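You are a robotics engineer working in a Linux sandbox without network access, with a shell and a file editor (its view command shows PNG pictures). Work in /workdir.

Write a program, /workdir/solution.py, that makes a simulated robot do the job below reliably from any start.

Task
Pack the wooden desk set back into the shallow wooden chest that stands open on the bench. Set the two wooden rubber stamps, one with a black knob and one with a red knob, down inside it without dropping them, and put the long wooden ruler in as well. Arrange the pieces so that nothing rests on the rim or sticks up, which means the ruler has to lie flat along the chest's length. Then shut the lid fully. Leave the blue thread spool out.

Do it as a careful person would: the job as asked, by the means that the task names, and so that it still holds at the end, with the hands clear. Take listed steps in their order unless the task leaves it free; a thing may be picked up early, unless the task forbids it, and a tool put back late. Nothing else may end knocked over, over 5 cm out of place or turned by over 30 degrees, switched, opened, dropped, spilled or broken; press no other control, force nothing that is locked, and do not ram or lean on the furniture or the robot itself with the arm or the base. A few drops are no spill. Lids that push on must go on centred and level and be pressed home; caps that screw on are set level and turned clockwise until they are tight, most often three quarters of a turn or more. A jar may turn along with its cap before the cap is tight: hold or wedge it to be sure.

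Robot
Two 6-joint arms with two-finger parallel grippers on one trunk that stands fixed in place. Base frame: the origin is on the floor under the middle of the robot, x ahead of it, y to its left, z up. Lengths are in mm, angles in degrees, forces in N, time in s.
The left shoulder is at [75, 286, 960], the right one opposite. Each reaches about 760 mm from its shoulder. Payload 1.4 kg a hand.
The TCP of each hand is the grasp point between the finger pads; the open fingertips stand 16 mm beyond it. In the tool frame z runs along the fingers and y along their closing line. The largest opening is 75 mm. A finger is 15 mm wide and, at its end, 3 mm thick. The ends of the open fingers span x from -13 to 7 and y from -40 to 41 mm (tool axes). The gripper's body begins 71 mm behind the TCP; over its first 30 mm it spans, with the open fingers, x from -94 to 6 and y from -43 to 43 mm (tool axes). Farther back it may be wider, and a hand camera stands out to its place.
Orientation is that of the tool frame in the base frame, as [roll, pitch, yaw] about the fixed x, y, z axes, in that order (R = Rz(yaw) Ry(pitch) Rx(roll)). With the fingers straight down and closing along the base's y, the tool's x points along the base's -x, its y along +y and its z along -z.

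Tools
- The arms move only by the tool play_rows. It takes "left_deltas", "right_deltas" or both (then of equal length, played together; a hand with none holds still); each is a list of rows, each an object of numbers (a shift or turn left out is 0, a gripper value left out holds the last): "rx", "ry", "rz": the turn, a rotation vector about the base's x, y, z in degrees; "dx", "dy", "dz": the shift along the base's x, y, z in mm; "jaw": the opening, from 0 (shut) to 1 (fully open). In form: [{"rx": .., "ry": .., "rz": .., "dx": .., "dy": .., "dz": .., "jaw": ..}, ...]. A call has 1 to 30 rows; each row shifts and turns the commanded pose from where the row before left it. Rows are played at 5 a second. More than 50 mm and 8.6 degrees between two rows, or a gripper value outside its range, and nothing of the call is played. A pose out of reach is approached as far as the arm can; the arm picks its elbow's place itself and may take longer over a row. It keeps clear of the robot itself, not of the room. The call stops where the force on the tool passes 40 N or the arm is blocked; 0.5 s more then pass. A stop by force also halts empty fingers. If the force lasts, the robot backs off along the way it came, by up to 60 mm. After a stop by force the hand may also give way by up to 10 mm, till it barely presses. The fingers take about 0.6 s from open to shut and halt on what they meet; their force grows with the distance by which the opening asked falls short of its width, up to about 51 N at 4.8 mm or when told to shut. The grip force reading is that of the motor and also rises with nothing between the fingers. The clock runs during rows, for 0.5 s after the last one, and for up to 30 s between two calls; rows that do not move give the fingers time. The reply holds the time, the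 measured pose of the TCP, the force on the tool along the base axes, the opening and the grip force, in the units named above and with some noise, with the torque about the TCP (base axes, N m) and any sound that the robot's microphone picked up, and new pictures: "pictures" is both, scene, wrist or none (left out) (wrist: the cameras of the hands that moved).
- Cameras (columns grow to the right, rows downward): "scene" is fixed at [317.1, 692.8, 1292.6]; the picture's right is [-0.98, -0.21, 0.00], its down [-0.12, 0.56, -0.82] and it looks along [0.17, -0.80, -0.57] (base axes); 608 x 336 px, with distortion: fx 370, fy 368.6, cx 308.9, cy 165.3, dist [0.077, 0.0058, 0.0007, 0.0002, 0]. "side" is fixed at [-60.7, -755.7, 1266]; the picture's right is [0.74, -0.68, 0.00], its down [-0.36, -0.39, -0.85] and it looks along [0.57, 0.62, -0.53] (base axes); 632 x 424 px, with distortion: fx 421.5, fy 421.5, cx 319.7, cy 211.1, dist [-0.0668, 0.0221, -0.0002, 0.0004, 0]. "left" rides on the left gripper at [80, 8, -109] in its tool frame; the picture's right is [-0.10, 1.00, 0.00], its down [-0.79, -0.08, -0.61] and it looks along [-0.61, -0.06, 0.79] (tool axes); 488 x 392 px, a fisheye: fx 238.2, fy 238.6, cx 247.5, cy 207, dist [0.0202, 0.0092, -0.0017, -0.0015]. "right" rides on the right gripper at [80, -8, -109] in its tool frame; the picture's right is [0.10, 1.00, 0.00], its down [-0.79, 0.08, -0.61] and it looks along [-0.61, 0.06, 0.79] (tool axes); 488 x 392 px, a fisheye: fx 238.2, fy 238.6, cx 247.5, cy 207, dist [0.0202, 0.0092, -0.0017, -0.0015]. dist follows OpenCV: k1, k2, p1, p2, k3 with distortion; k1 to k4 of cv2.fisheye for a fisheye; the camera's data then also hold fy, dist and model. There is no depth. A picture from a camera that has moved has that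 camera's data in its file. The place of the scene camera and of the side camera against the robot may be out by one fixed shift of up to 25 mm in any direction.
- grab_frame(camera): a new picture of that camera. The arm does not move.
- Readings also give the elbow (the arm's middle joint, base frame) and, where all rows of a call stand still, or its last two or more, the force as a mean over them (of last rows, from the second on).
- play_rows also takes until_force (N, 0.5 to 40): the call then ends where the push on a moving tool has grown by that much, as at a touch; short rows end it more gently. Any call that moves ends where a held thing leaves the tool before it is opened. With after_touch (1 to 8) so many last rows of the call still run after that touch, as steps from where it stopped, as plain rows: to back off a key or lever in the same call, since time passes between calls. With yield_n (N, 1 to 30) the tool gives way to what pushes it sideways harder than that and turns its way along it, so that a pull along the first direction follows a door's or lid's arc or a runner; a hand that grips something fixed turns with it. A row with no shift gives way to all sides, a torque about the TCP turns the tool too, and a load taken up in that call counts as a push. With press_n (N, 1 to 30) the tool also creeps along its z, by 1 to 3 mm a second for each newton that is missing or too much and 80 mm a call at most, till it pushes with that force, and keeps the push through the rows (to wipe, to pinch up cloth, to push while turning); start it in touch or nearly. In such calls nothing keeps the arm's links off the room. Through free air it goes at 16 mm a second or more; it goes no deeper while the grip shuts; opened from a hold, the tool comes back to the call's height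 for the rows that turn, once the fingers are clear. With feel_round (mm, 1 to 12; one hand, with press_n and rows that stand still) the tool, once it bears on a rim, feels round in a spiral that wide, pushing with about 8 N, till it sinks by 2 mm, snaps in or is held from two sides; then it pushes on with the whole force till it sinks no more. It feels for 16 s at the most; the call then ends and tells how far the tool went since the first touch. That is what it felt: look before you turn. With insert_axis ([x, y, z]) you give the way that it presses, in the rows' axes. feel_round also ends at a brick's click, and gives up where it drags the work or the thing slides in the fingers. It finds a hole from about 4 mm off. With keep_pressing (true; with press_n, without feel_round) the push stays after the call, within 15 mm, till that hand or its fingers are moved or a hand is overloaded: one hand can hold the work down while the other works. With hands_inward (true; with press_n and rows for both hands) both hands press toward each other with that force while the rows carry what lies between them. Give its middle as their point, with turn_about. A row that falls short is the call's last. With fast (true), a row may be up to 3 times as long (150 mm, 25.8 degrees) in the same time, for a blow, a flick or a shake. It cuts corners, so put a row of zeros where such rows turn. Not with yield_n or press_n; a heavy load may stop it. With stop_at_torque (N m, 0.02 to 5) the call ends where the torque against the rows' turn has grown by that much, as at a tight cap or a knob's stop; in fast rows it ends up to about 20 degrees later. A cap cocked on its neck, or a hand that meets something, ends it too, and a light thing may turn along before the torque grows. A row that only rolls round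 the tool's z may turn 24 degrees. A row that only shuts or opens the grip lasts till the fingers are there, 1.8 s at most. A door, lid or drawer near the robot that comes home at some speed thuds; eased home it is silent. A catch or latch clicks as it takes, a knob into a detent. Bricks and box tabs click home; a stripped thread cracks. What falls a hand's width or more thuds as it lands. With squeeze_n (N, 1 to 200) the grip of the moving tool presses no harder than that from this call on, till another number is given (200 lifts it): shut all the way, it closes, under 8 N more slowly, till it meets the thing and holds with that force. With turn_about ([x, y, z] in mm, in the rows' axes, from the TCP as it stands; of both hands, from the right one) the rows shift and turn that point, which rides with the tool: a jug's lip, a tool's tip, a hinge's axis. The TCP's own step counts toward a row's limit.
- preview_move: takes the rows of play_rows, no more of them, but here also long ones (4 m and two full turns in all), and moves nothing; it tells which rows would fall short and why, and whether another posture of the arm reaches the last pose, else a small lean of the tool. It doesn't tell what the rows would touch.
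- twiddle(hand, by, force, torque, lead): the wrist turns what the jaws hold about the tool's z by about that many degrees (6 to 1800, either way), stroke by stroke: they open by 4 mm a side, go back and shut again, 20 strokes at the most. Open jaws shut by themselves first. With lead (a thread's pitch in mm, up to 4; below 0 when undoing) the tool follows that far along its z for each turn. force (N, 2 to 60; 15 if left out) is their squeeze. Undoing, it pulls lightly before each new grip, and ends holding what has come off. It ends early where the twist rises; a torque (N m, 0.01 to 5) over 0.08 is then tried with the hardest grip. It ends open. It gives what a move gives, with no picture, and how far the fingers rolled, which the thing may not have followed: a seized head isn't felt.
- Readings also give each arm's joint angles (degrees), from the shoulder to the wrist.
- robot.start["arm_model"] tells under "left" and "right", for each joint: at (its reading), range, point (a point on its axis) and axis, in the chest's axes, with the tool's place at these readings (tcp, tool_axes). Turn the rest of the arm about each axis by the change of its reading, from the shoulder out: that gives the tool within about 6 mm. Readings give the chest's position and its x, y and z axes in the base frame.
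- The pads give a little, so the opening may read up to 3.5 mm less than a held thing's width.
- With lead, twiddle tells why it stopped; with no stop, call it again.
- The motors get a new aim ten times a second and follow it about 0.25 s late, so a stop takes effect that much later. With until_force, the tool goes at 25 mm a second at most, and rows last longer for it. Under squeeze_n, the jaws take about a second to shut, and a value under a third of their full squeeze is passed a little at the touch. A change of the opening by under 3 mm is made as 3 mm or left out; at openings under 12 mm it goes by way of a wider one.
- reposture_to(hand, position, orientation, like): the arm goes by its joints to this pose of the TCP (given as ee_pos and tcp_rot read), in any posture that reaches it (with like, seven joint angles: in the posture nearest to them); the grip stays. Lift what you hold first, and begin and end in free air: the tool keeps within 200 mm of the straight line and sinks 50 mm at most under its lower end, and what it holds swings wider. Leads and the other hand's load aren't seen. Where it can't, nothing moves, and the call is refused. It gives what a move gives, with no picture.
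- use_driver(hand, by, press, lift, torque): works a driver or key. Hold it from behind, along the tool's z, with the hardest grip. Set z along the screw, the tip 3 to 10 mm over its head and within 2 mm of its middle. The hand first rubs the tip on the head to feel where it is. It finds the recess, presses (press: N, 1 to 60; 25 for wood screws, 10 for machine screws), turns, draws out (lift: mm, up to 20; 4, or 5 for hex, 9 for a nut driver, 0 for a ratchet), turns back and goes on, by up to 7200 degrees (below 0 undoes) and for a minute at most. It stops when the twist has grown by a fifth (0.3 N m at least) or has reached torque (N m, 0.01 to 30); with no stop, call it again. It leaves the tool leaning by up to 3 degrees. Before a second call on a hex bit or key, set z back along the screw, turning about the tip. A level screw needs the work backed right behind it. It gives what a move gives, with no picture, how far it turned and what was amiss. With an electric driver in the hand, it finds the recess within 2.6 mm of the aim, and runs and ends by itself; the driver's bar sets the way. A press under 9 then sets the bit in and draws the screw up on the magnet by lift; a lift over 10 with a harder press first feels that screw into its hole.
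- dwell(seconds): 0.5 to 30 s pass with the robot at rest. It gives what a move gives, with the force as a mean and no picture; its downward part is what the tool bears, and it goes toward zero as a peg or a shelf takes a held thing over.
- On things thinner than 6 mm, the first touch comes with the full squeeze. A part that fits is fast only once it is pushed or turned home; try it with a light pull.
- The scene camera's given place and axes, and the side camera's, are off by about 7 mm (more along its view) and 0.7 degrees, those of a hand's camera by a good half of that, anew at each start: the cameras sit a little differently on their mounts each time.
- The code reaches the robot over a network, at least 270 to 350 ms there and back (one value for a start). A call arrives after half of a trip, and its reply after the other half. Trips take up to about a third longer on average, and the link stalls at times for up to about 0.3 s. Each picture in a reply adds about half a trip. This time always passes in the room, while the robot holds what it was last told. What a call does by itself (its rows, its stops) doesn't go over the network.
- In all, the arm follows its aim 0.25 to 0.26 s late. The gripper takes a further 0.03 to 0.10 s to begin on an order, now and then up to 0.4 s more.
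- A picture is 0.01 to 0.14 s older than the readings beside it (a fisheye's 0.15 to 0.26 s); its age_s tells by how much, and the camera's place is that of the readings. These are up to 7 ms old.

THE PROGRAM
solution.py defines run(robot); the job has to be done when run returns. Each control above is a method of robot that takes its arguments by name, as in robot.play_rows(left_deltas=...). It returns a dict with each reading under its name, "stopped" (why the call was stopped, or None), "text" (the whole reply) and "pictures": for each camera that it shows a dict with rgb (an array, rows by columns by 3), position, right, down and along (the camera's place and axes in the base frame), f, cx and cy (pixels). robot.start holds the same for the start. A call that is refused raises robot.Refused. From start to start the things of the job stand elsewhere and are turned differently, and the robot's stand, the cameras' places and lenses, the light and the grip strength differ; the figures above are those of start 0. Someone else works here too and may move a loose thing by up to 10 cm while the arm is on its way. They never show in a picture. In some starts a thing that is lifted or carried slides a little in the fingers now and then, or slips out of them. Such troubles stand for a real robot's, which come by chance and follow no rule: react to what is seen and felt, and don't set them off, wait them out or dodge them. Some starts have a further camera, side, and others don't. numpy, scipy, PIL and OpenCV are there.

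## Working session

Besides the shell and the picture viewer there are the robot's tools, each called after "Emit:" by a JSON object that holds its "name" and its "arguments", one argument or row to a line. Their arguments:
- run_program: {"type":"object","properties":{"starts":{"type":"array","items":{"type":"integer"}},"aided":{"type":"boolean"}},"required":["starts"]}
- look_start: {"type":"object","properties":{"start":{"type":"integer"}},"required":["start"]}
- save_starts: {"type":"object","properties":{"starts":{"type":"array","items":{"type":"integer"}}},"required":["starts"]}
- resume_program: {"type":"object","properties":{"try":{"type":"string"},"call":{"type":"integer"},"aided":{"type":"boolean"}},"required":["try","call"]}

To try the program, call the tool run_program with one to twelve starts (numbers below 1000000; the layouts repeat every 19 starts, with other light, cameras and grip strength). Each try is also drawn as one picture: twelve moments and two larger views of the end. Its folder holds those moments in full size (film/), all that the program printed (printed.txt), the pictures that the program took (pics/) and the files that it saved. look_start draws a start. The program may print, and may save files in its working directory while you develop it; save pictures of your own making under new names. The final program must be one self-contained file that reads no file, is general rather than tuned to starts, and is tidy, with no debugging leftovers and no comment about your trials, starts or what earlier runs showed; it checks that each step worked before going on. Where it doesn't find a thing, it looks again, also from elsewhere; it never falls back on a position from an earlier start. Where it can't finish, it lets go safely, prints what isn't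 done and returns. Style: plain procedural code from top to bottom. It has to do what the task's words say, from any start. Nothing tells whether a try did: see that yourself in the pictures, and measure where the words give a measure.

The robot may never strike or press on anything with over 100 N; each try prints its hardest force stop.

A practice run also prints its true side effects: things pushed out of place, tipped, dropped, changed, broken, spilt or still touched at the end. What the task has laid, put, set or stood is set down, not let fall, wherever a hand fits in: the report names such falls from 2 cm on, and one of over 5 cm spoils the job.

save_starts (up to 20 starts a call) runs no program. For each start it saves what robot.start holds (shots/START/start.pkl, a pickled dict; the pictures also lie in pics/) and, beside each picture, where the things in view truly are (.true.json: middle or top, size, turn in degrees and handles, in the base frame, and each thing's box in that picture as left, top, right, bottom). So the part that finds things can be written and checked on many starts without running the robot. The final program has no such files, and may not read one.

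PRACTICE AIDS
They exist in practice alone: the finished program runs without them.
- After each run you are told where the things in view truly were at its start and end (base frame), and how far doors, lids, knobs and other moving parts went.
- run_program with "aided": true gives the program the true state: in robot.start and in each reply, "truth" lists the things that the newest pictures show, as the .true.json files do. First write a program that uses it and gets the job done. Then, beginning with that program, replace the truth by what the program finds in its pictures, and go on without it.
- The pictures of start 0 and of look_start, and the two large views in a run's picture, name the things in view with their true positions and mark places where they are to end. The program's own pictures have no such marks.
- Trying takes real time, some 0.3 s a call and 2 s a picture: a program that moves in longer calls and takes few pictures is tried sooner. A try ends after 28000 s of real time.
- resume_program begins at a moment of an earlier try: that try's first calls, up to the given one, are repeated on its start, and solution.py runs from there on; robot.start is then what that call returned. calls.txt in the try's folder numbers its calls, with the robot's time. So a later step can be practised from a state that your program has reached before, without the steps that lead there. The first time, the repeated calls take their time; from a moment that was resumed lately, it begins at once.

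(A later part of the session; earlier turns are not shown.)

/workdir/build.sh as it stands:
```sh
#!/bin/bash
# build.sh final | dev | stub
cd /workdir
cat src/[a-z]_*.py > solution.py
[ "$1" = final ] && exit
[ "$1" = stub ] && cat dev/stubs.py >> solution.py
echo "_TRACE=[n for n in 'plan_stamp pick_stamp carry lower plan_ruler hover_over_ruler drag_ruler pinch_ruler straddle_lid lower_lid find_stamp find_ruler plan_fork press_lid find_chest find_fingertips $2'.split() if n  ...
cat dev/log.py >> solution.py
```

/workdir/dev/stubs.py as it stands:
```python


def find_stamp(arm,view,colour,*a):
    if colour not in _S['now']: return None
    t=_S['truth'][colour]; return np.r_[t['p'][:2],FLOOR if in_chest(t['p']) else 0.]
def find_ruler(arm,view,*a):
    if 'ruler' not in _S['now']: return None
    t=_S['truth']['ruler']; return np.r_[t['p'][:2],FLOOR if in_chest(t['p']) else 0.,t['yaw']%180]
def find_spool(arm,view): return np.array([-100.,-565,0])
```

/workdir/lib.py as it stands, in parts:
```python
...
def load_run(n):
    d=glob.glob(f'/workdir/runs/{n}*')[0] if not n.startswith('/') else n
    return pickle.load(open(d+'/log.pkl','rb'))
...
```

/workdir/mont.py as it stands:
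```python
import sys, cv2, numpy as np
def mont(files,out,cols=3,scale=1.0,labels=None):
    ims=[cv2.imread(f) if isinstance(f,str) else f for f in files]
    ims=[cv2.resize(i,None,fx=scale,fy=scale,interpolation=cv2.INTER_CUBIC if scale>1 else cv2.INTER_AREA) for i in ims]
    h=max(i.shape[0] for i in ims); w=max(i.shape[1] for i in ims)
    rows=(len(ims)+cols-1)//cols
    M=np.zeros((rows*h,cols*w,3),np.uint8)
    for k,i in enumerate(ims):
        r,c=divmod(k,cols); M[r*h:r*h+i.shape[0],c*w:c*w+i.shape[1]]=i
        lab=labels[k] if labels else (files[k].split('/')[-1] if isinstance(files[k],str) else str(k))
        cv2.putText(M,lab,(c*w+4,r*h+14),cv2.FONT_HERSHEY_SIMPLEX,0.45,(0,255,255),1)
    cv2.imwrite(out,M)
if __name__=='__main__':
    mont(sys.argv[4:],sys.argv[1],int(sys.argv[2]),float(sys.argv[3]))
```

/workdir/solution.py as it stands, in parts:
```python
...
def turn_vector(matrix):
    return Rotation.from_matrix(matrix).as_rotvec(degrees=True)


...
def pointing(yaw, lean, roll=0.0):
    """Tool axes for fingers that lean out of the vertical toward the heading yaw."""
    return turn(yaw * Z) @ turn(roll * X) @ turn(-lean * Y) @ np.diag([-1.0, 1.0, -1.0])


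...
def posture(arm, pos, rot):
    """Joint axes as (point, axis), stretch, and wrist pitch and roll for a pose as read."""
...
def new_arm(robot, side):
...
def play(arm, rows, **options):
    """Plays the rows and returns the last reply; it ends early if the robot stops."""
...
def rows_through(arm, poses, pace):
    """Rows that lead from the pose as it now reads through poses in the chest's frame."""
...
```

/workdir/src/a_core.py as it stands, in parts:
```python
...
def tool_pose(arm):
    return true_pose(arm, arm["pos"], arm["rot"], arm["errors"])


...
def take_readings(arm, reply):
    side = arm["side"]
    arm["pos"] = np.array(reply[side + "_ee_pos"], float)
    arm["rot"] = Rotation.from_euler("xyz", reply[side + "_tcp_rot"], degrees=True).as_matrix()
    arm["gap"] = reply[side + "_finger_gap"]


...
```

```bash
cd /workdir && cat > t47.py <<'E'
from lib import *
D=load_run(sys.argv[1]); a,b=int(sys.argv[2]),int(sys.argv[3]); c=D['c']
for n,(name,k,r) in list(enumerate(D['log'],1))[a-1:b]:
    side='left' if 'left_deltas' in k else 'right'
    rows=k[side+'_deltas']; cmd=np.array([[x.get(q,0) for q in('dx','dy','dz','rx','ry','rz')] for x in rows]).sum(0)
    gap=r[side+'_finger_gap']; pos=np.array(r[side+'_ee_pos']); R=Rotation.from_euler('xyz',r[side+'_tcp_rot'],degrees=True).as_matrix()
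    th=sorted([e for e in r.get('truth',[]) if e['name'] in(('ruler',) if len(sys.argv)>4 else ('rubber stamp',))],key=lambda e:np.linalg.norm(np.array(e['centre'])-pos))
    s=''
    if th: e=th[0]; s='thing %s foot %d tilt %d yaw %d off %s'%(np.array(e['centre'])-c,e['foot_top_z'][0]-455,e['tilt'],e['yaw'],(np.array(e['centre'])-pos)@R)
    print(n,side[0],len(rows),cmd,'pos',pos-c,np.array(r[side+'_tcp_rot']),'F',np.array(r[side+'_ft_force']),gap,s)
E
python3 t47.py 014_start112 30 44 | cut -c1-230; echo; python3 t47.py 014_start115 186 207 r | cut -c1-230; echo; python3 t47.py 014_start111 51 64 | cut -c1-230
```

```text
30 r 1 [0. 0. 0. 0. 0. 0.] pos [-100.9 -316.6   66.5] [-176.8   37.2 -151.7] F [-1.1 -1.   2.6] 56.1 thing [-100. -325.   37.] foot 0 tilt 0 yaw -90 off [20.4 -6.6 22. ]
31 r 1 [0 0 0 0 0 0] pos [ -99.5 -315.8   66.3] [-176.9   37.5 -151.8] F [ 0.5 -1.8  0.8] 27.9 thing [-100. -325.   38.] foot 0 tilt 0 yaw -90 off [21.  -6.8 19.9]
32 r 2 [0. 0. 0. 0. 0. 0.] pos [ -99.6 -315.8   66.3] [-176.9   37.5 -151.8] F [-0.2 -1.6  1.6] 27.9 thing [-100. -325.   38.] foot 0 tilt 0 yaw -90 off [21.  -6.8 20. ]
33 r 6 [ 0.1  0.  40.1 -0.   0.   0. ] pos [-106.1 -318.8   97.7] [-177.    36.5 -151.8] F [ 1.3  0.4 -4.8] 27.9 thing [-108. -327.   68.] foot 30 tilt 1 yaw -90 off [22.1 -5.2 20.9]
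34 r 1 [0. 0. 0. 0. 0. 0.] pos [-106.1 -318.8   97.6] [-177.    36.5 -151.8] F [ 0.6  0.1 -3.9] 27.9 thing [-108. -327.   68.] foot 30 tilt 1 yaw -90 off [22.1 -5.2 20.8]
35 r 5 [ 0.1  0.  82.  -0.   0.   0. ] pos [-105.3 -318.2  180.4] [-177.    36.6 -151.8] F [ 1.8  0.3 -5.9] 27.9 thing [-107. -327.  151.] foot 113 tilt 1 yaw -90 off [22.1 -5.9 20.6]
36 r 6 [ 52.3 190.4  -0.2   0.7  -0.1   1.6] pos [ -50.3 -125.8  189.2] [-178.2   37.6 -150.6] F [-5.  -5.1  4. ] 27.9 thing [ -48. -139.  156.] foot 119 tilt 0 yaw -88 off [ 23.8 -11.9  24. ]
37 r 5 [ -2.8  -2.1 -79.9  -0.7   0.3  -0.3] pos [ -54.2 -127.3  108.6] [-177.7   36.6 -150.6] F [-7.5 -6.7  6.8] 27.9 thing [ -51. -142.   76.] foot 38 tilt 1 yaw -88 off [ 23.  -13.4  24.1]
38 r 1 [0. 0. 0. 0. 0. 0.] pos [ -53.4 -127.3  108.8] [-177.7   36.7 -150.6] F [-3.2 -4.4  3.5] 27.9 thing [ -51. -142.   76.] foot 38 tilt 1 yaw -88 off [ 23.7 -13.   23.8]
39 r 2 [  0.2   0.1 -17.2   0.2  -0.4  -0.1] pos [ -53.5 -128.3   91. ] [-177.2   36.8 -150.6] F [-7.2 -6.4  8.2] 27.9 thing [ -51. -143.   59.] foot 20 tilt 1 yaw -88 off [ 23.2 -12.9  23.3]
40 r 4 [ -0.   -0.  -15.5  -0.    0.   -0. ] pos [ -47.9 -123.9   84.1] [-177.1   37.8 -150.7] F [-2.1 -1.3  3.4] 27.9 thing [ -46. -140.   52.] foot 12 tilt 5 yaw -89 off [ 24.6 -13.9  22.3]
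41 r 3 [-0.  -0.  -8.4 -0.   0.  -0. ] pos [ -38.3 -119.2   85.4] [-176.8   39.6 -151. ] F [-7.8 -8.3 12.4] 27.9 thing [ -39. -137.   55.] foot 11 tilt 15 yaw -89 off [ 26.5 -14.2  18.4]
42 r 4 [0 0 0 0 0 0] pos [ -49.4 -126.5   69.4] [-177.1   37.8 -150.8] F [-0.5 -0.4  1.5] 56.1 thing [ -46. -143.   49.] foot 12 tilt 0 yaw -85 off [ 16.5 -15.4  13.8]
43 r 6 [ -0.   -0.  111.2  -0.    0.   -0. ] pos [ -53.9 -131.   168.4] [-176.9   37.  -150.6] F [ 5.5  5.  -6.1] 56.1 thing [ -46. -143.   49.] foot 12 tilt 0 yaw -85 off [71.1 -9.1 96.6]
44 r 1 [0. 0. 0. 0. 0. 0.] pos [ -54.  -131.1  168.2] [-176.9   37.  -150.6] F [ 2.8  2.3 -2.9] 56.1 thing [ -46. -143.   49.] foot 12 tilt 0 yaw -85 off [70.8 -9.1 96.5]

186 r 1 [-3.5 -0.2 -1.1  0.1  0.4  0.3] pos [ -17.8 -515.5   34. ] [-173.5   19.9  -83.1] F [-7.2  2.5  6.4] 53.6 thing [ -24. -404.    1.] foot 0 tilt 0 yaw -88 off [-93.6   0.6  69.3]
187 r 1 [0. 0. 0. 0. 0. 0.] pos [ -17.6 -515.5   34.2] [-173.5   19.9  -83.1] F [-5.4  1.9  5.1] 53.6 thing [ -24. -404.    1.] foot 0 tilt 0 yaw -88 off [-93.5   0.8  69.5]
188 r 5 [ -0.1   0.  -25.9   0.    0.    0. ] pos [ -16.5 -516.1   17.4] [-174.5   20.1  -83.5] F [-6.7  0.1 10.1] 53.6 thing [ -24. -404.    1.] foot 0 tilt 0 yaw -88 off [-99.8  -0.   54.2]
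189 r 1 [0 0 0 0 0 0] pos [ -11.3 -516.4   17.4] [-173.5   20.1  -83.2] F [-0.1  0.4  5.4] 33.1 thing [ -22. -404.    2.] foot 0 tilt 0 yaw -88 off [-100.7    3.4   53.2]
190 r 2 [0. 0. 0. 0. 0. 0.] pos [ -11.4 -516.4   17.3] [-173.5   20.2  -83.2] F [-0.3  0.1  5.4] 33.1 thing [ -22. -404.    2.] foot 0 tilt 0 yaw -88 off [-100.6    3.3   53.3]
191 r 5 [ 0.1 -0.  39.9  0.   0.   0. ] pos [ -29.9 -514.5   37. ] [-175.3   20.5  -83.8] F [ 1.   0.2 -1.7] 33.1 thing [ -40. -402.   19.] foot 17 tilt 2 yaw -88 off [-99.5   2.5  56.4]
192 r 1 [0. 0. 0. 0. 0. 0.] pos [ -29.8 -514.4   37. ] [-175.3   20.5  -83.8] F [ 3.4 -1.4 -4. ] 33.1 thing [ -40. -402.   19.] foot 17 tilt 2 yaw -88 off [-99.4   2.6  56.4]
193 r 8 [ -0.   0. 143.   0.   0.   0.] pos [ -25.1 -516.1  177.9] [-174.8   20.4  -83.6] F [ 4.1 -0.3 -3.4] 33.1 thing [ -34. -404.  159.] foot 157 tilt 1 yaw -88 off [-98.8   1.5  57. ]
194 r 12 [-18.8 398.1  10.2   3.4 -14.6  -1.7] pos [ -39.8 -118.2  201.3] [-157.7   21.9  -78.7] F [-7.8 -5.7  2.8] 33.1 thing [-37. -26. 174.] foot 167 tilt 16 yaw -89 off [-73.2   3.1  62.3]
195 r 3 [ -4.1   0.3 -42.8  -0.5   0.9  -0.4] pos [ -43.3 -116.6  158.5] [-159.1   21.3  -79.9] F [-5.4 -5.3  4.4] 33.1 thing [-38. -27. 129.] foot 120 tilt 15 yaw -90 off [-70.6   1.6  62.8]
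196 r 1 [0. 0. 0. 0. 0. 0.] pos [ -43.3 -116.6  158.6] [-159.1   21.3  -79.9] F [-4.6 -4.3  3.3] 33.1 thing [-38. -27. 129.] foot 120 tilt 15 yaw -90 off [-70.6   1.6  62.8]
197 r 5 [ -0.9  -1.2 -49.9   0.3  -0.2   0.2] pos [ -47.6 -121.1  107.6] [-159.    21.4  -79.9] F [-4.8 -4.6  3.9] 33.1 thing [-43. -31.  79.] foot 70 tilt 15 yaw -90 off [-71.4   2.1  62.1]
198 r 1 [ 3.4  3.3  1.1  0.2 -0.2  0.3] pos [ -40.8 -116.6  110.6] [-158.4   21.7  -79.8] F [-6.8 -4.6  4.1] 33.1 thing [-37. -26.  82.] foot 74 tilt 15 yaw -90 off [-71.6   3.4  62.4]
199 r 1 [-3.4 -1.2 -1.9 -0.2  0.3  0.4] pos [ -43.3 -115.7  109.6] [-158.5   21.6  -79.5] F [1.5 2.1 0.1] 33.1 thing [-38. -26.  81.] foot 72 tilt 15 yaw -90 off [-70.6   1.5  62.5]
200 r 1 [-0.9 -2.1 -0.9 -0.1  0.3  0.1] pos [ -47.2 -119.7  104.5] [-159.1   21.2  -79.8] F [ 2.   1.  -1.4] 33.1 thing [-43. -30.  75.] foot 65 tilt 15 yaw -90 off [-70.9   2.4  62.4]
201 r 1 [ 3.   1.9  4.2  0.4 -0.2  0.1] pos [ -47.6 -119.3  105.2] [-159.4   21.2  -79.3] F [-7.8 -6.8  5.2] 33.1 thing [-44. -30.  76.] foot 66 tilt 15 yaw -89 off [-70.6   1.8  62. ]
202 r 1 [ 3.4  1.5  3.5  0.5 -0.5 -0.5] pos [ -45.6 -119.1  106.1] [-159.    21.4  -79.3] F [-4.1 -3.9  2.5] 33.1 thing [-43. -29.  77.] foot 68 tilt 15 yaw -89 off [-71.4   3.2  62.2]
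203 r 5 [  1.7 -24.2 -43.5   0.1  -0.3  -0.3] pos [ -40.9 -139.8   69.4] [-158.5   21.6  -79.7] F [-4.4 -3.8  5.5] 33.1 thing [-38. -48.  42.] foot 34 tilt 15 yaw -90 off [-73.4   3.5  61.5]
204 r 1 [-3.  -3.5 -6.8 -0.2  0.1  0.2] pos [ -40.5 -140.    65.2] [-157.8   21.8  -79.2] F [-4.4 -3.2  4.8] 33.1 thing [-38. -48.  38.] foot 31 tilt 16 yaw -90 off [-73.4   3.9  61.7]
205 r 1 [-3.4 -3.3 -2.6 -0.5  0.7  0. ] pos [ -45.4 -144.6   60.7] [-158.7   21.3  -79.5] F [-8.4 -4.7  7.7] 33.1 thing [-43. -52.  33.] foot 24 tilt 15 yaw -90 off [-74.4   3.4  61.7]
206 r 1 [ 1.5  1.3  1.9  0.1 -0.  -0. ] pos [ -44.3 -143.6   62.6] [-158.8   21.3  -79.5] F [-2.4 -2.4  2. ] 33.1 thing [-42. -52.  34.] foot 25 tilt 15 yaw -90 off [-73.1   3.7  62.1]
207 r 5 [ -0.1  -0.  -18.   -0.    0.    0. ] pos [ -41.9 -140.1   46.8] [-158.2   21.6  -79.3] F [-6.2 -5.   6.9] 33.1 thing [-39. -49.  20.] foot 12 tilt 15 yaw -90 off [-72.9   3.1  60.9]

51 r 3 [ -1.    0.7 -35.5   0.3  -0.    0.1] pos [-103.  -446.6   64.3] [177.5  37.3 121.6] F [0.9 0.2 1.9] 56.4 thing [-100. -445.   37.] foot 0 tilt 0 yaw -90 off [16.4  2.4 22. ]
52 r 1 [0. 0. 0. 0. 0. 0.] pos [-103.  -446.6   64.3] [177.5  37.3 121.6] F [1.  1.4 2.8] 56.4 thing [-100. -445.   37.] foot 0 tilt 0 yaw -90 off [16.4  2.4 22. ]
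53 r 1 [0 0 0 0 0 0] pos [-101.9 -446.7   64.3] [177.2  37.4 121.4] F [0.  0.2 2.7] 27.6 thing [ -99. -445.   38.] foot 0 tilt 1 yaw -91 off [15.9  2.3 21.1]
54 r 2 [0. 0. 0. 0. 0. 0.] pos [-101.9 -446.7   64.3] [177.2  37.4 121.4] F [0.5 0.4 2.4] 27.6 thing [ -99. -445.   38.] foot 0 tilt 1 yaw -91 off [15.9  2.3 21.1]
55 r 6 [-0.4  0.  40.1 -0.   0.   0. ] pos [-107.  -446.1   98.8] [178.  37. 122.] F [-1.  -1.2 -4.7] 27.6 thing [-105. -444.   72.] foot 34 tilt 2 yaw -91 off [16.7  2.1 21.1]
56 r 1 [0. 0. 0. 0. 0. 0.] pos [-107.1 -446.2   98.7] [178.  37. 122.] F [-0.4  0.1 -2.9] 27.6 thing [-105. -444.   72.] foot 34 tilt 2 yaw -91 off [16.7  2.2 21. ]
57 r 4 [-0.8  0.  79.6 -0.   0.   0. ] pos [-107.6 -446.1  179. ] [178.1  36.9 122.1] F [ 0.1  0.  -4.2] 27.6 thing [-109. -444.  152.] foot 114 tilt 3 yaw -91 off [18.2 -0.7 20.1]
58 r 19 [163.  297.8   2.2  -6.5  -0.5 130.6] pos [  60.4 -151.1  187.6] [-175.4   36.7 -103.9] F [-4.4 -2.1  3.4] 27.6 thing [  61. -167.  159.] foot 121 tilt 3 yaw 39 off [29.4 -3.3 14.1]
59 r 4 [ -4.2   3.1 -79.1  -0.3   0.1   0.6] pos [  53.9 -147.7  108.5] [-176.2   36.1 -103.7] F [-2.9 -2.3  3.4] 27.6 thing [  54. -165.   81.] foot 42 tilt 2 yaw 40 off [29.8 -3.4 12.6]
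60 r 1 [0. 0. 0. 0. 0. 0.] pos [  53.8 -147.7  108.2] [-176.2   36.1 -103.7] F [-2.4 -1.7  3.6] 27.6 thing [  54. -165.   80.] foot 42 tilt 2 yaw 40 off [30.2 -3.4 13.2]
61 r 2 [  1.5  -0.1 -17.5   0.2  -0.4   0. ] pos [  54.5 -147.2   90.5] [-176.1   36.2 -103.6] F [-3.2 -1.4  3.3] 27.6 thing [  55. -164.   63.] foot 24 tilt 2 yaw 40 off [29.3 -3.6 12.9]
62 r 4 [  0.1   0.1 -15.8  -0.   -0.    0. ] pos [  56.9 -145.    77.8] [-175.9   36.4 -103.4] F [-3.8 -1.4  5.1] 27.6 thing [  57. -163.   50.] foot 12 tilt 3 yaw 40 off [30.6 -3.4 12.3]
63 r 4 [0 0 0 0 0 0] pos [  58.2 -144.9   76.6] [-175.5   36.6 -103. ] F [-4.9 -2.4  5.6] 56.4 thing [  58. -164.   49.] foot 12 tilt 0 yaw 40 off [31.4 -3.2 11.3]
64 r 6 [ -1.   -0.5 104.9  -0.   -0.    0. ] pos [  53.6 -147.8  170.8] [-175.9   36.3 -103.2] F [ 4.9  1.2 -4.5] 56.4 thing [  58. -164.   49.] foot 12 tilt 0 yaw 40 off [84.  -1.6 89.8]
```

```bash
cd /workdir && cat > t46.py <<'E'
from lib import *
# offset of the held thing from the modelled tool pose, while it is off the ground
for run in sorted(glob.glob('/workdir/runs/'+(sys.argv[1] if len(sys.argv)>1 else '01[234]')+'_*')):
    D=load_run(run); out=[]; cur=None; arms={}; looks={l['n']:l for l in D['looks']}
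    for n,(name,k,r) in enumerate(D['log'],1):
        if n in looks: arms[looks[n]['arm']['side']]=dict(looks[n]['arm'])
        for side in ('left','right'):
            if side+'_deltas' in k and side in arms:
                a=arms[side]; take_readings(a,r); pos,R=tool_pose(a); gap=a['gap']; pos=pos+D['c']
                th=[e for e in r.get('truth',[]) if e['name'] in('rubber stamp','ruler') and np.linalg.norm(np.array(e['centre'])-pos)<(60 if e['name']!='ruler' else 130) and ((e['name']=='ruler')==(gap>30.5))]
                if 24<gap<35 and th:
                    e=th[0]; o=(np.array(e['centre'])-pos)@R
                    if cur is None: cur=[e['name'][:3],n,o,o,o,e['tilt'],gap,gap]; out.append(cur)
                    if e['foot_top_z'][0]>455+16: cur[3]=np.minimum(cur[3],o); cur[4]=np.maximum(cur[4],o)
                    cur[5]=max(cur[5],e['tilt']); cur[6]=min(cur[6],gap)
                elif gap>36 or gap<20: cur=None
    print(run[-8:],*['%s@%d %s t%d|'%(c[0],c[1],(c[4]-c[3]).round().astype(int),c[5]) for c in out])
E
python3 t46.py; grep -c . runs/014_start105/trace.txt; grep -n "pick_stamp\|plan_\|pinch_r\|hover\|drag\|None$\|None $" runs/014_start105/trace.txt | cut -c1-170
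```

```text
2_start0 rub@29 [3 3 2] t3| rub@52 [3 4 2] t3| rub@88 [2 3 2] t2| rul@125 [4 3 2] t6|
_start12 rub@27 [5 3 1] t3| rub@48 [4 1 1] t1| rul@69 [5 2 1] t1|
2_start2 rub@28 [3 4 1] t2| rub@50 [3 4 2] t3| rub@71 [2 6 1] t4| rub@94 [1 2 2] t2| rul@128 [7 2 1] t26|
2_start5 rub@27 [5 5 2] t3| rub@49 [2 4 2] t4| rul@72 [6 2 2] t1|
2_start6 rub@27 [4 6 2] t4| rub@47 [4 5 2] t4| rul@72 [4 2 2] t2|
2_start7 rub@27 [3 2 1] t2| rub@48 [1 8 2] t5| rul@85 [9 2 1] t2|
start101 rub@27 [4 7 1] t11| rub@50 [2 4 2] t1| rul@112 [4 2 2] t2|
start102 rub@25 [3 3 1] t8| rub@50 [2 7 1] t1| rul@72 [9 2 2] t1|
start103 rub@26 [3 3 1] t1| rub@49 [3 4 2] t1| rub@78 [4 3 2] t2| rul@112 [5 3 4] t16|
start104 rub@27 [3 4 1] t1| rub@50 [3 5 1] t1| rub@77 [5 5 2] t2| rul@123 [7 4 5] t2|
start105 rub@25 [3 2 2] t7| rub@89 [2 4 1] t5| rub@112 [2 5 3] t1| rub@136 [3 4 2] t1| rul@197 [7 2 3] t26|
start106
start107 rub@26 [4 4 1] t2| rub@51 [3 2 2] t3| rul@73 [6 2 2] t1|
start108 rub@26 [1 2 3] t12| rub@51 [5 5 2] t2| rub@76 [5 3 2] t3| rub@102 [5 5 3] t1|
start109 rub@27 [3 4 3] t7| rub@69 [1 3 3] t1| rub@98 [5 4 2] t7| rub@122 [2 6 4] t2| rul@157 [10  2  5] t21|
start110 rub@26 [5 6 3] t1| rub@49 [4 7 1] t4| rul@70 [8 2 3] t1|
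start111 rub@30 [6 5 1] t6| rub@53 [3 8 2] t3| rul@75 [7 3 6] t1|
start112 rub@31 [3 5 3] t15| rub@61 [3 2 2] t2| rub@89 [1 6 3] t1| rub@115 [2 4 1] t1| rul@154 [10  2  4] t21|
start113 rub@30 [3 4 2] t7| rub@54 [2 5 1] t2| rub@77 [5 5 2] t1| rul@114 [7 2 3] t16|
start114 rub@28 [3 3 1] t2| rub@53 [1 4 1] t1| rub@82 [3 2 2] t2| rul@116 [5 3 2] t31|
start115 rub@29 [3 3 2] t1| rub@84 [5 6 1] t1| rub@107 [3 6 1] t1| rub@137 [4 7 2] t1| rul@189 [8 4 4] t16|
start116 rub@27 [2 4 3] t10| rub@82 [3 5 3] t1| rub@107 [2 5 2] t2| rub@130 [3 5 1] t3| rul@175 [5 2 3] t26|
243
2:[0 0] find_chest left 0.00/0.00 -> None 
4:[0 0] find_chest right 0.00/0.00 -> None 
12:[5 10.3] find_chest left 0.00/0.00 -> None 
32:[16 33.6] plan_stamp   black -> (right,R,[ -50.  -140.    13.5],R) 
45:[26 52.3] pick_stamp right  black R -> True at [ -99.9 -327.4   62.2] gap 28.0
51:[35 66.9] carry  right [ -50.  -140.    74.3] R ((0,0,30),(0,0,12)) -> None 
54:[38 72.5] plan_stamp   black -> (left,R,[55.  70.  13.5],R) 
67:[57 102.1] find_stamp left 0.12/0.66 black [ -50.4 -136.6   15.1] -> None 
68:[57 102.1] pick_stamp left  black R -> False at [ -49.  -136.9   75.3] gap 56.0
71:[60 107.2] plan_stamp   black -> (left,R,[55.  70.  13.5],R) 
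83:[72 123.5] find_stamp left 0.14/0.67 black [ -47.8 -135.9   14.5] -> None 
84:[72 123.5] pick_stamp left  black R -> False at [ -48.3 -135.4   74.8] gap 56.0
87:[75 128.7] plan_stamp   black -> (left,R,[55.  70.  13.5],R) 
100:[90 150.8] pick_stamp left  black R -> True at [ -44.4 -134.8   75. ] gap 27.7
106:[98 164.2] carry  left [55. 70. 74.] R ((0,0,30),(0,0,12)) -> None 
109:[101 169.4] plan_stamp   red -> (right,R,[ -50.  -140.    13.5],R) 
123:[113 191.9] pick_stamp right  red R -> True at [-100.5 -447.3   56. ] gap 27.4
129:[122 206.9] carry  right [ -50.  -140.    70.4] R ((0,0,30),(0,0,12)) -> None 
132:[125 212.9] plan_stamp   red -> (left,R,[ 55.  160.   13.5],R) 
146:[137 236.3] pick_stamp left  red R -> True at [ -48.9 -141.2   76.5] gap 27.7
152:[148 253.2] carry  left [ 55.  160.   74.9] R ((0,0,30),(0,0,12)) -> None 
156:[153 263.8] plan_ruler right  -> ([ -40. -402.    0.   90.],100,20,25) at [-258.9 -516.9  527.2] gap 56.3
164:[160 277.0] hover_over_ruler right   -> True at [  -6.3 -427.8   31. ] gap 75.0
167:[162 283.2] drag_ruler right  [ -40. -402.    0.   90.] -> None at [ -53.4 -407.    34.5] gap 75.0
170:[165 288.2] plan_ruler right  -> ([ -40. -402.    0.   90.],100,20,25) at [ -52.8 -405.3  176. ] gap 75.0
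178:[173 301.5] hover_over_ruler right   -> True at [ -42.  -407.1   30.6] gap 75.0
181:[175 306.7] drag_ruler right  [ -40. -402.    0.   90.] -> None at [ -51.8 -406.7   39.5] gap 75.0
184:[178 311.4] plan_ruler right  -> ([ -39.  -407.     0.    91.3],100,20,25) at [ -49.4 -405.3  173.4] gap 75.0
192:[184 326.1] hover_over_ruler right   -> False at [ -40.3 -514.    28.9] gap 53.2
193:[184 326.1] pinch_ruler right  100 20 -> False at [ -40.3 -514.    28.9] gap 53.2
196:[187 332.8] plan_ruler right  -> ([ -39.8 -408.5    0.    91. ],100,20,25) at [ -41.4 -513.8  164.9] gap 53.2
204:[195 346.3] hover_over_ruler right   -> True at [ -36.4 -514.3   28.3] gap 53.2
205:[198 352.8] pinch_ruler right  100 20 -> True at [ -29.3 -515.5   15.6] gap 32.8
212:[207 369.7] carry  right [ -31.9 -160.7   37.3] R ((0,25,110),(0,25,60),(0,0,14)) -> None 
218:[213 381.6] find_stamp right 0.14/0.25 black [54.1 68.6 15.3] -> None 
219:[213 381.6] find_stamp right 0.14/0.25 red [ 53.3 160.3  15.9] -> None 
227:[216 390.8] plan_fork  -> (left,R,70.0) 
```

```bash
cd /workdir && cp -r src src_old_014 && ./build.sh final && cat >> solution.py <<'E'

def run(robot):
    arm = new_arm(robot, "right")
    rot = pointing(10, 25)
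    base = arm["base"]
    for r in np.arange(560, 700, 5.0):
        pos = base + [r, 60, -330]
        st = posture(arm, pos, rot)[1]
        if st < 492: continue
        if st > 524: break
        for _ in range(2):
            rows = rows_through(arm, [(pos, rot)], 35)
            reply = play(arm, rows)
        print(r, "asked %.1f got %.1f" % (st, posture(arm, arm["pos"], arm["rot"])[1]), (arm["pos"] - pos).round(1), turn_vector(arm["rot"] @ rot.T).round(1), reply["right_joint angles"], reply["t"], reply["stopped"], [l for l in reply["text"].split("\n") if "short" in l or "reach" in l])
E
```

```text
(no output)
```

Emit:
{"name": "run_program", "arguments": {
  "starts": [106],
  "aided": true
}}

```text
start 106: the program ran to its end; ended at 17 s after 12 calls; force stops 0; side effects: none; picture: runs/015_start106/film.png
truly, at the start (base frame, mm): rubber stamp middle [440.0, -140.0, 492.0], turned -90.0 degrees; silverware chest top [540.0, 185.0, 468.0], turned -90.0 degrees; rubber stamp middle [440.0, -260.0, 492.0], turned -90.0 degrees; ruler middle [540.0, -240.0, 456.0], turned -90.0 degrees; silverware chest lid middle [693.0, 185.0, 681.0], turned to 92.0 degrees (shut 0.0, open 92.0)
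truly, at the end (base frame, mm): rubber stamp middle [440.0, -140.0, 492.0], turned -90.0 degrees; silverware chest top [540.0, 185.0, 468.0], turned -90.0 degrees; rubber stamp middle [440.0, -260.0, 492.0], turned -90.0 degrees; ruler middle [540.0, -240.0, 456.0], turned -90.0 degrees; silverware chest lid middle [693.0, 185.0, 681.0], turned to 92.0 degrees (shut 0.0, open 92.0); wooden bench middle [592.0, -85.0, 431.0], turned -90.0 degrees; thread spool middle [440.0, -380.0, 477.0], turned -90.0 degrees; picture frame middle [528.0, -565.0, 594.0], turned -87.0 degrees; picture frame middle [526.0, -568.0, 658.0], turned -94.0 degrees; picture frame middle [518.0, -578.0, 614.0], turned -95.0 degrees; picture frame middle [510.0, -571.0, 571.0], turned -92.0 degrees; picture frame middle [524.0, -588.0, 635.0], turned -84.0 degrees; picture frame middle [518.0, -577.0, 550.0], turned -89.0 degrees; picture frame middle [513.0, -571.0, 530.0], turned -91.0 degrees; picture frame middle [512.0, -573.0, 507.0], turned -88.0 degrees; picture frame middle [513.0, -574.0, 486.0], turned -90.0 degrees
truly, parts that move: silverware chest lid turns from 0 (shut) to 92 (open) degrees: 92 at the start, 92 to 92 on the way, 92 at the end
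565.0 asked 495.4 got 495.8 [ 2.3  0.4 -2.3] [ 0.1 -0.6  0.2] [5.8, 85.6, 0.0, 45.8, 23.1, 88.2, -3.9] 5.0 None []
570.0 asked 500.2 got 499.3 [-0.4  0.2 -0.8] [ 0.  -0.2  0.1] [5.8, 86.7, 0.0, 43.0, 25.3, 88.2, -3.9] 7.1 None []
575.0 asked 505.1 got 505.7 [-2.6  0.  -4. ] [ 0.1  0.6 -0. ] [5.7, 89.7, 0.0, 36.9, 29.0, 88.1, -3.8] 9.2 None []
580.0 asked 510.0 got 508.5 [9.3 1.3 8.9] [ 0.2 -2.4 -0.1] [5.7, 90.4, 0.0, 33.2, 29.1, 88.2, -3.8] 11.4 None []
585.0 asked 514.9 got 514.8 [-0.1 -0.7 -0.2] [-0.1 -0.  -0.1] [5.6, 97.0, 0.0, 21.0, 37.2, 88.3, -3.9] 13.7 None []
590.0 asked 519.8 got 515.8 [11.2  2.  16.9] [ 0.2 -3.2  0.3] [5.7, 98.1, 0.0, 15.6, 38.2, 88.1, -4.3] 16.4 None ['right hand out of reach, approached as far as the arm can: row 2 (row 2: the arm is stretched; short by 22.0 mm and 3.0 degrees)']
```

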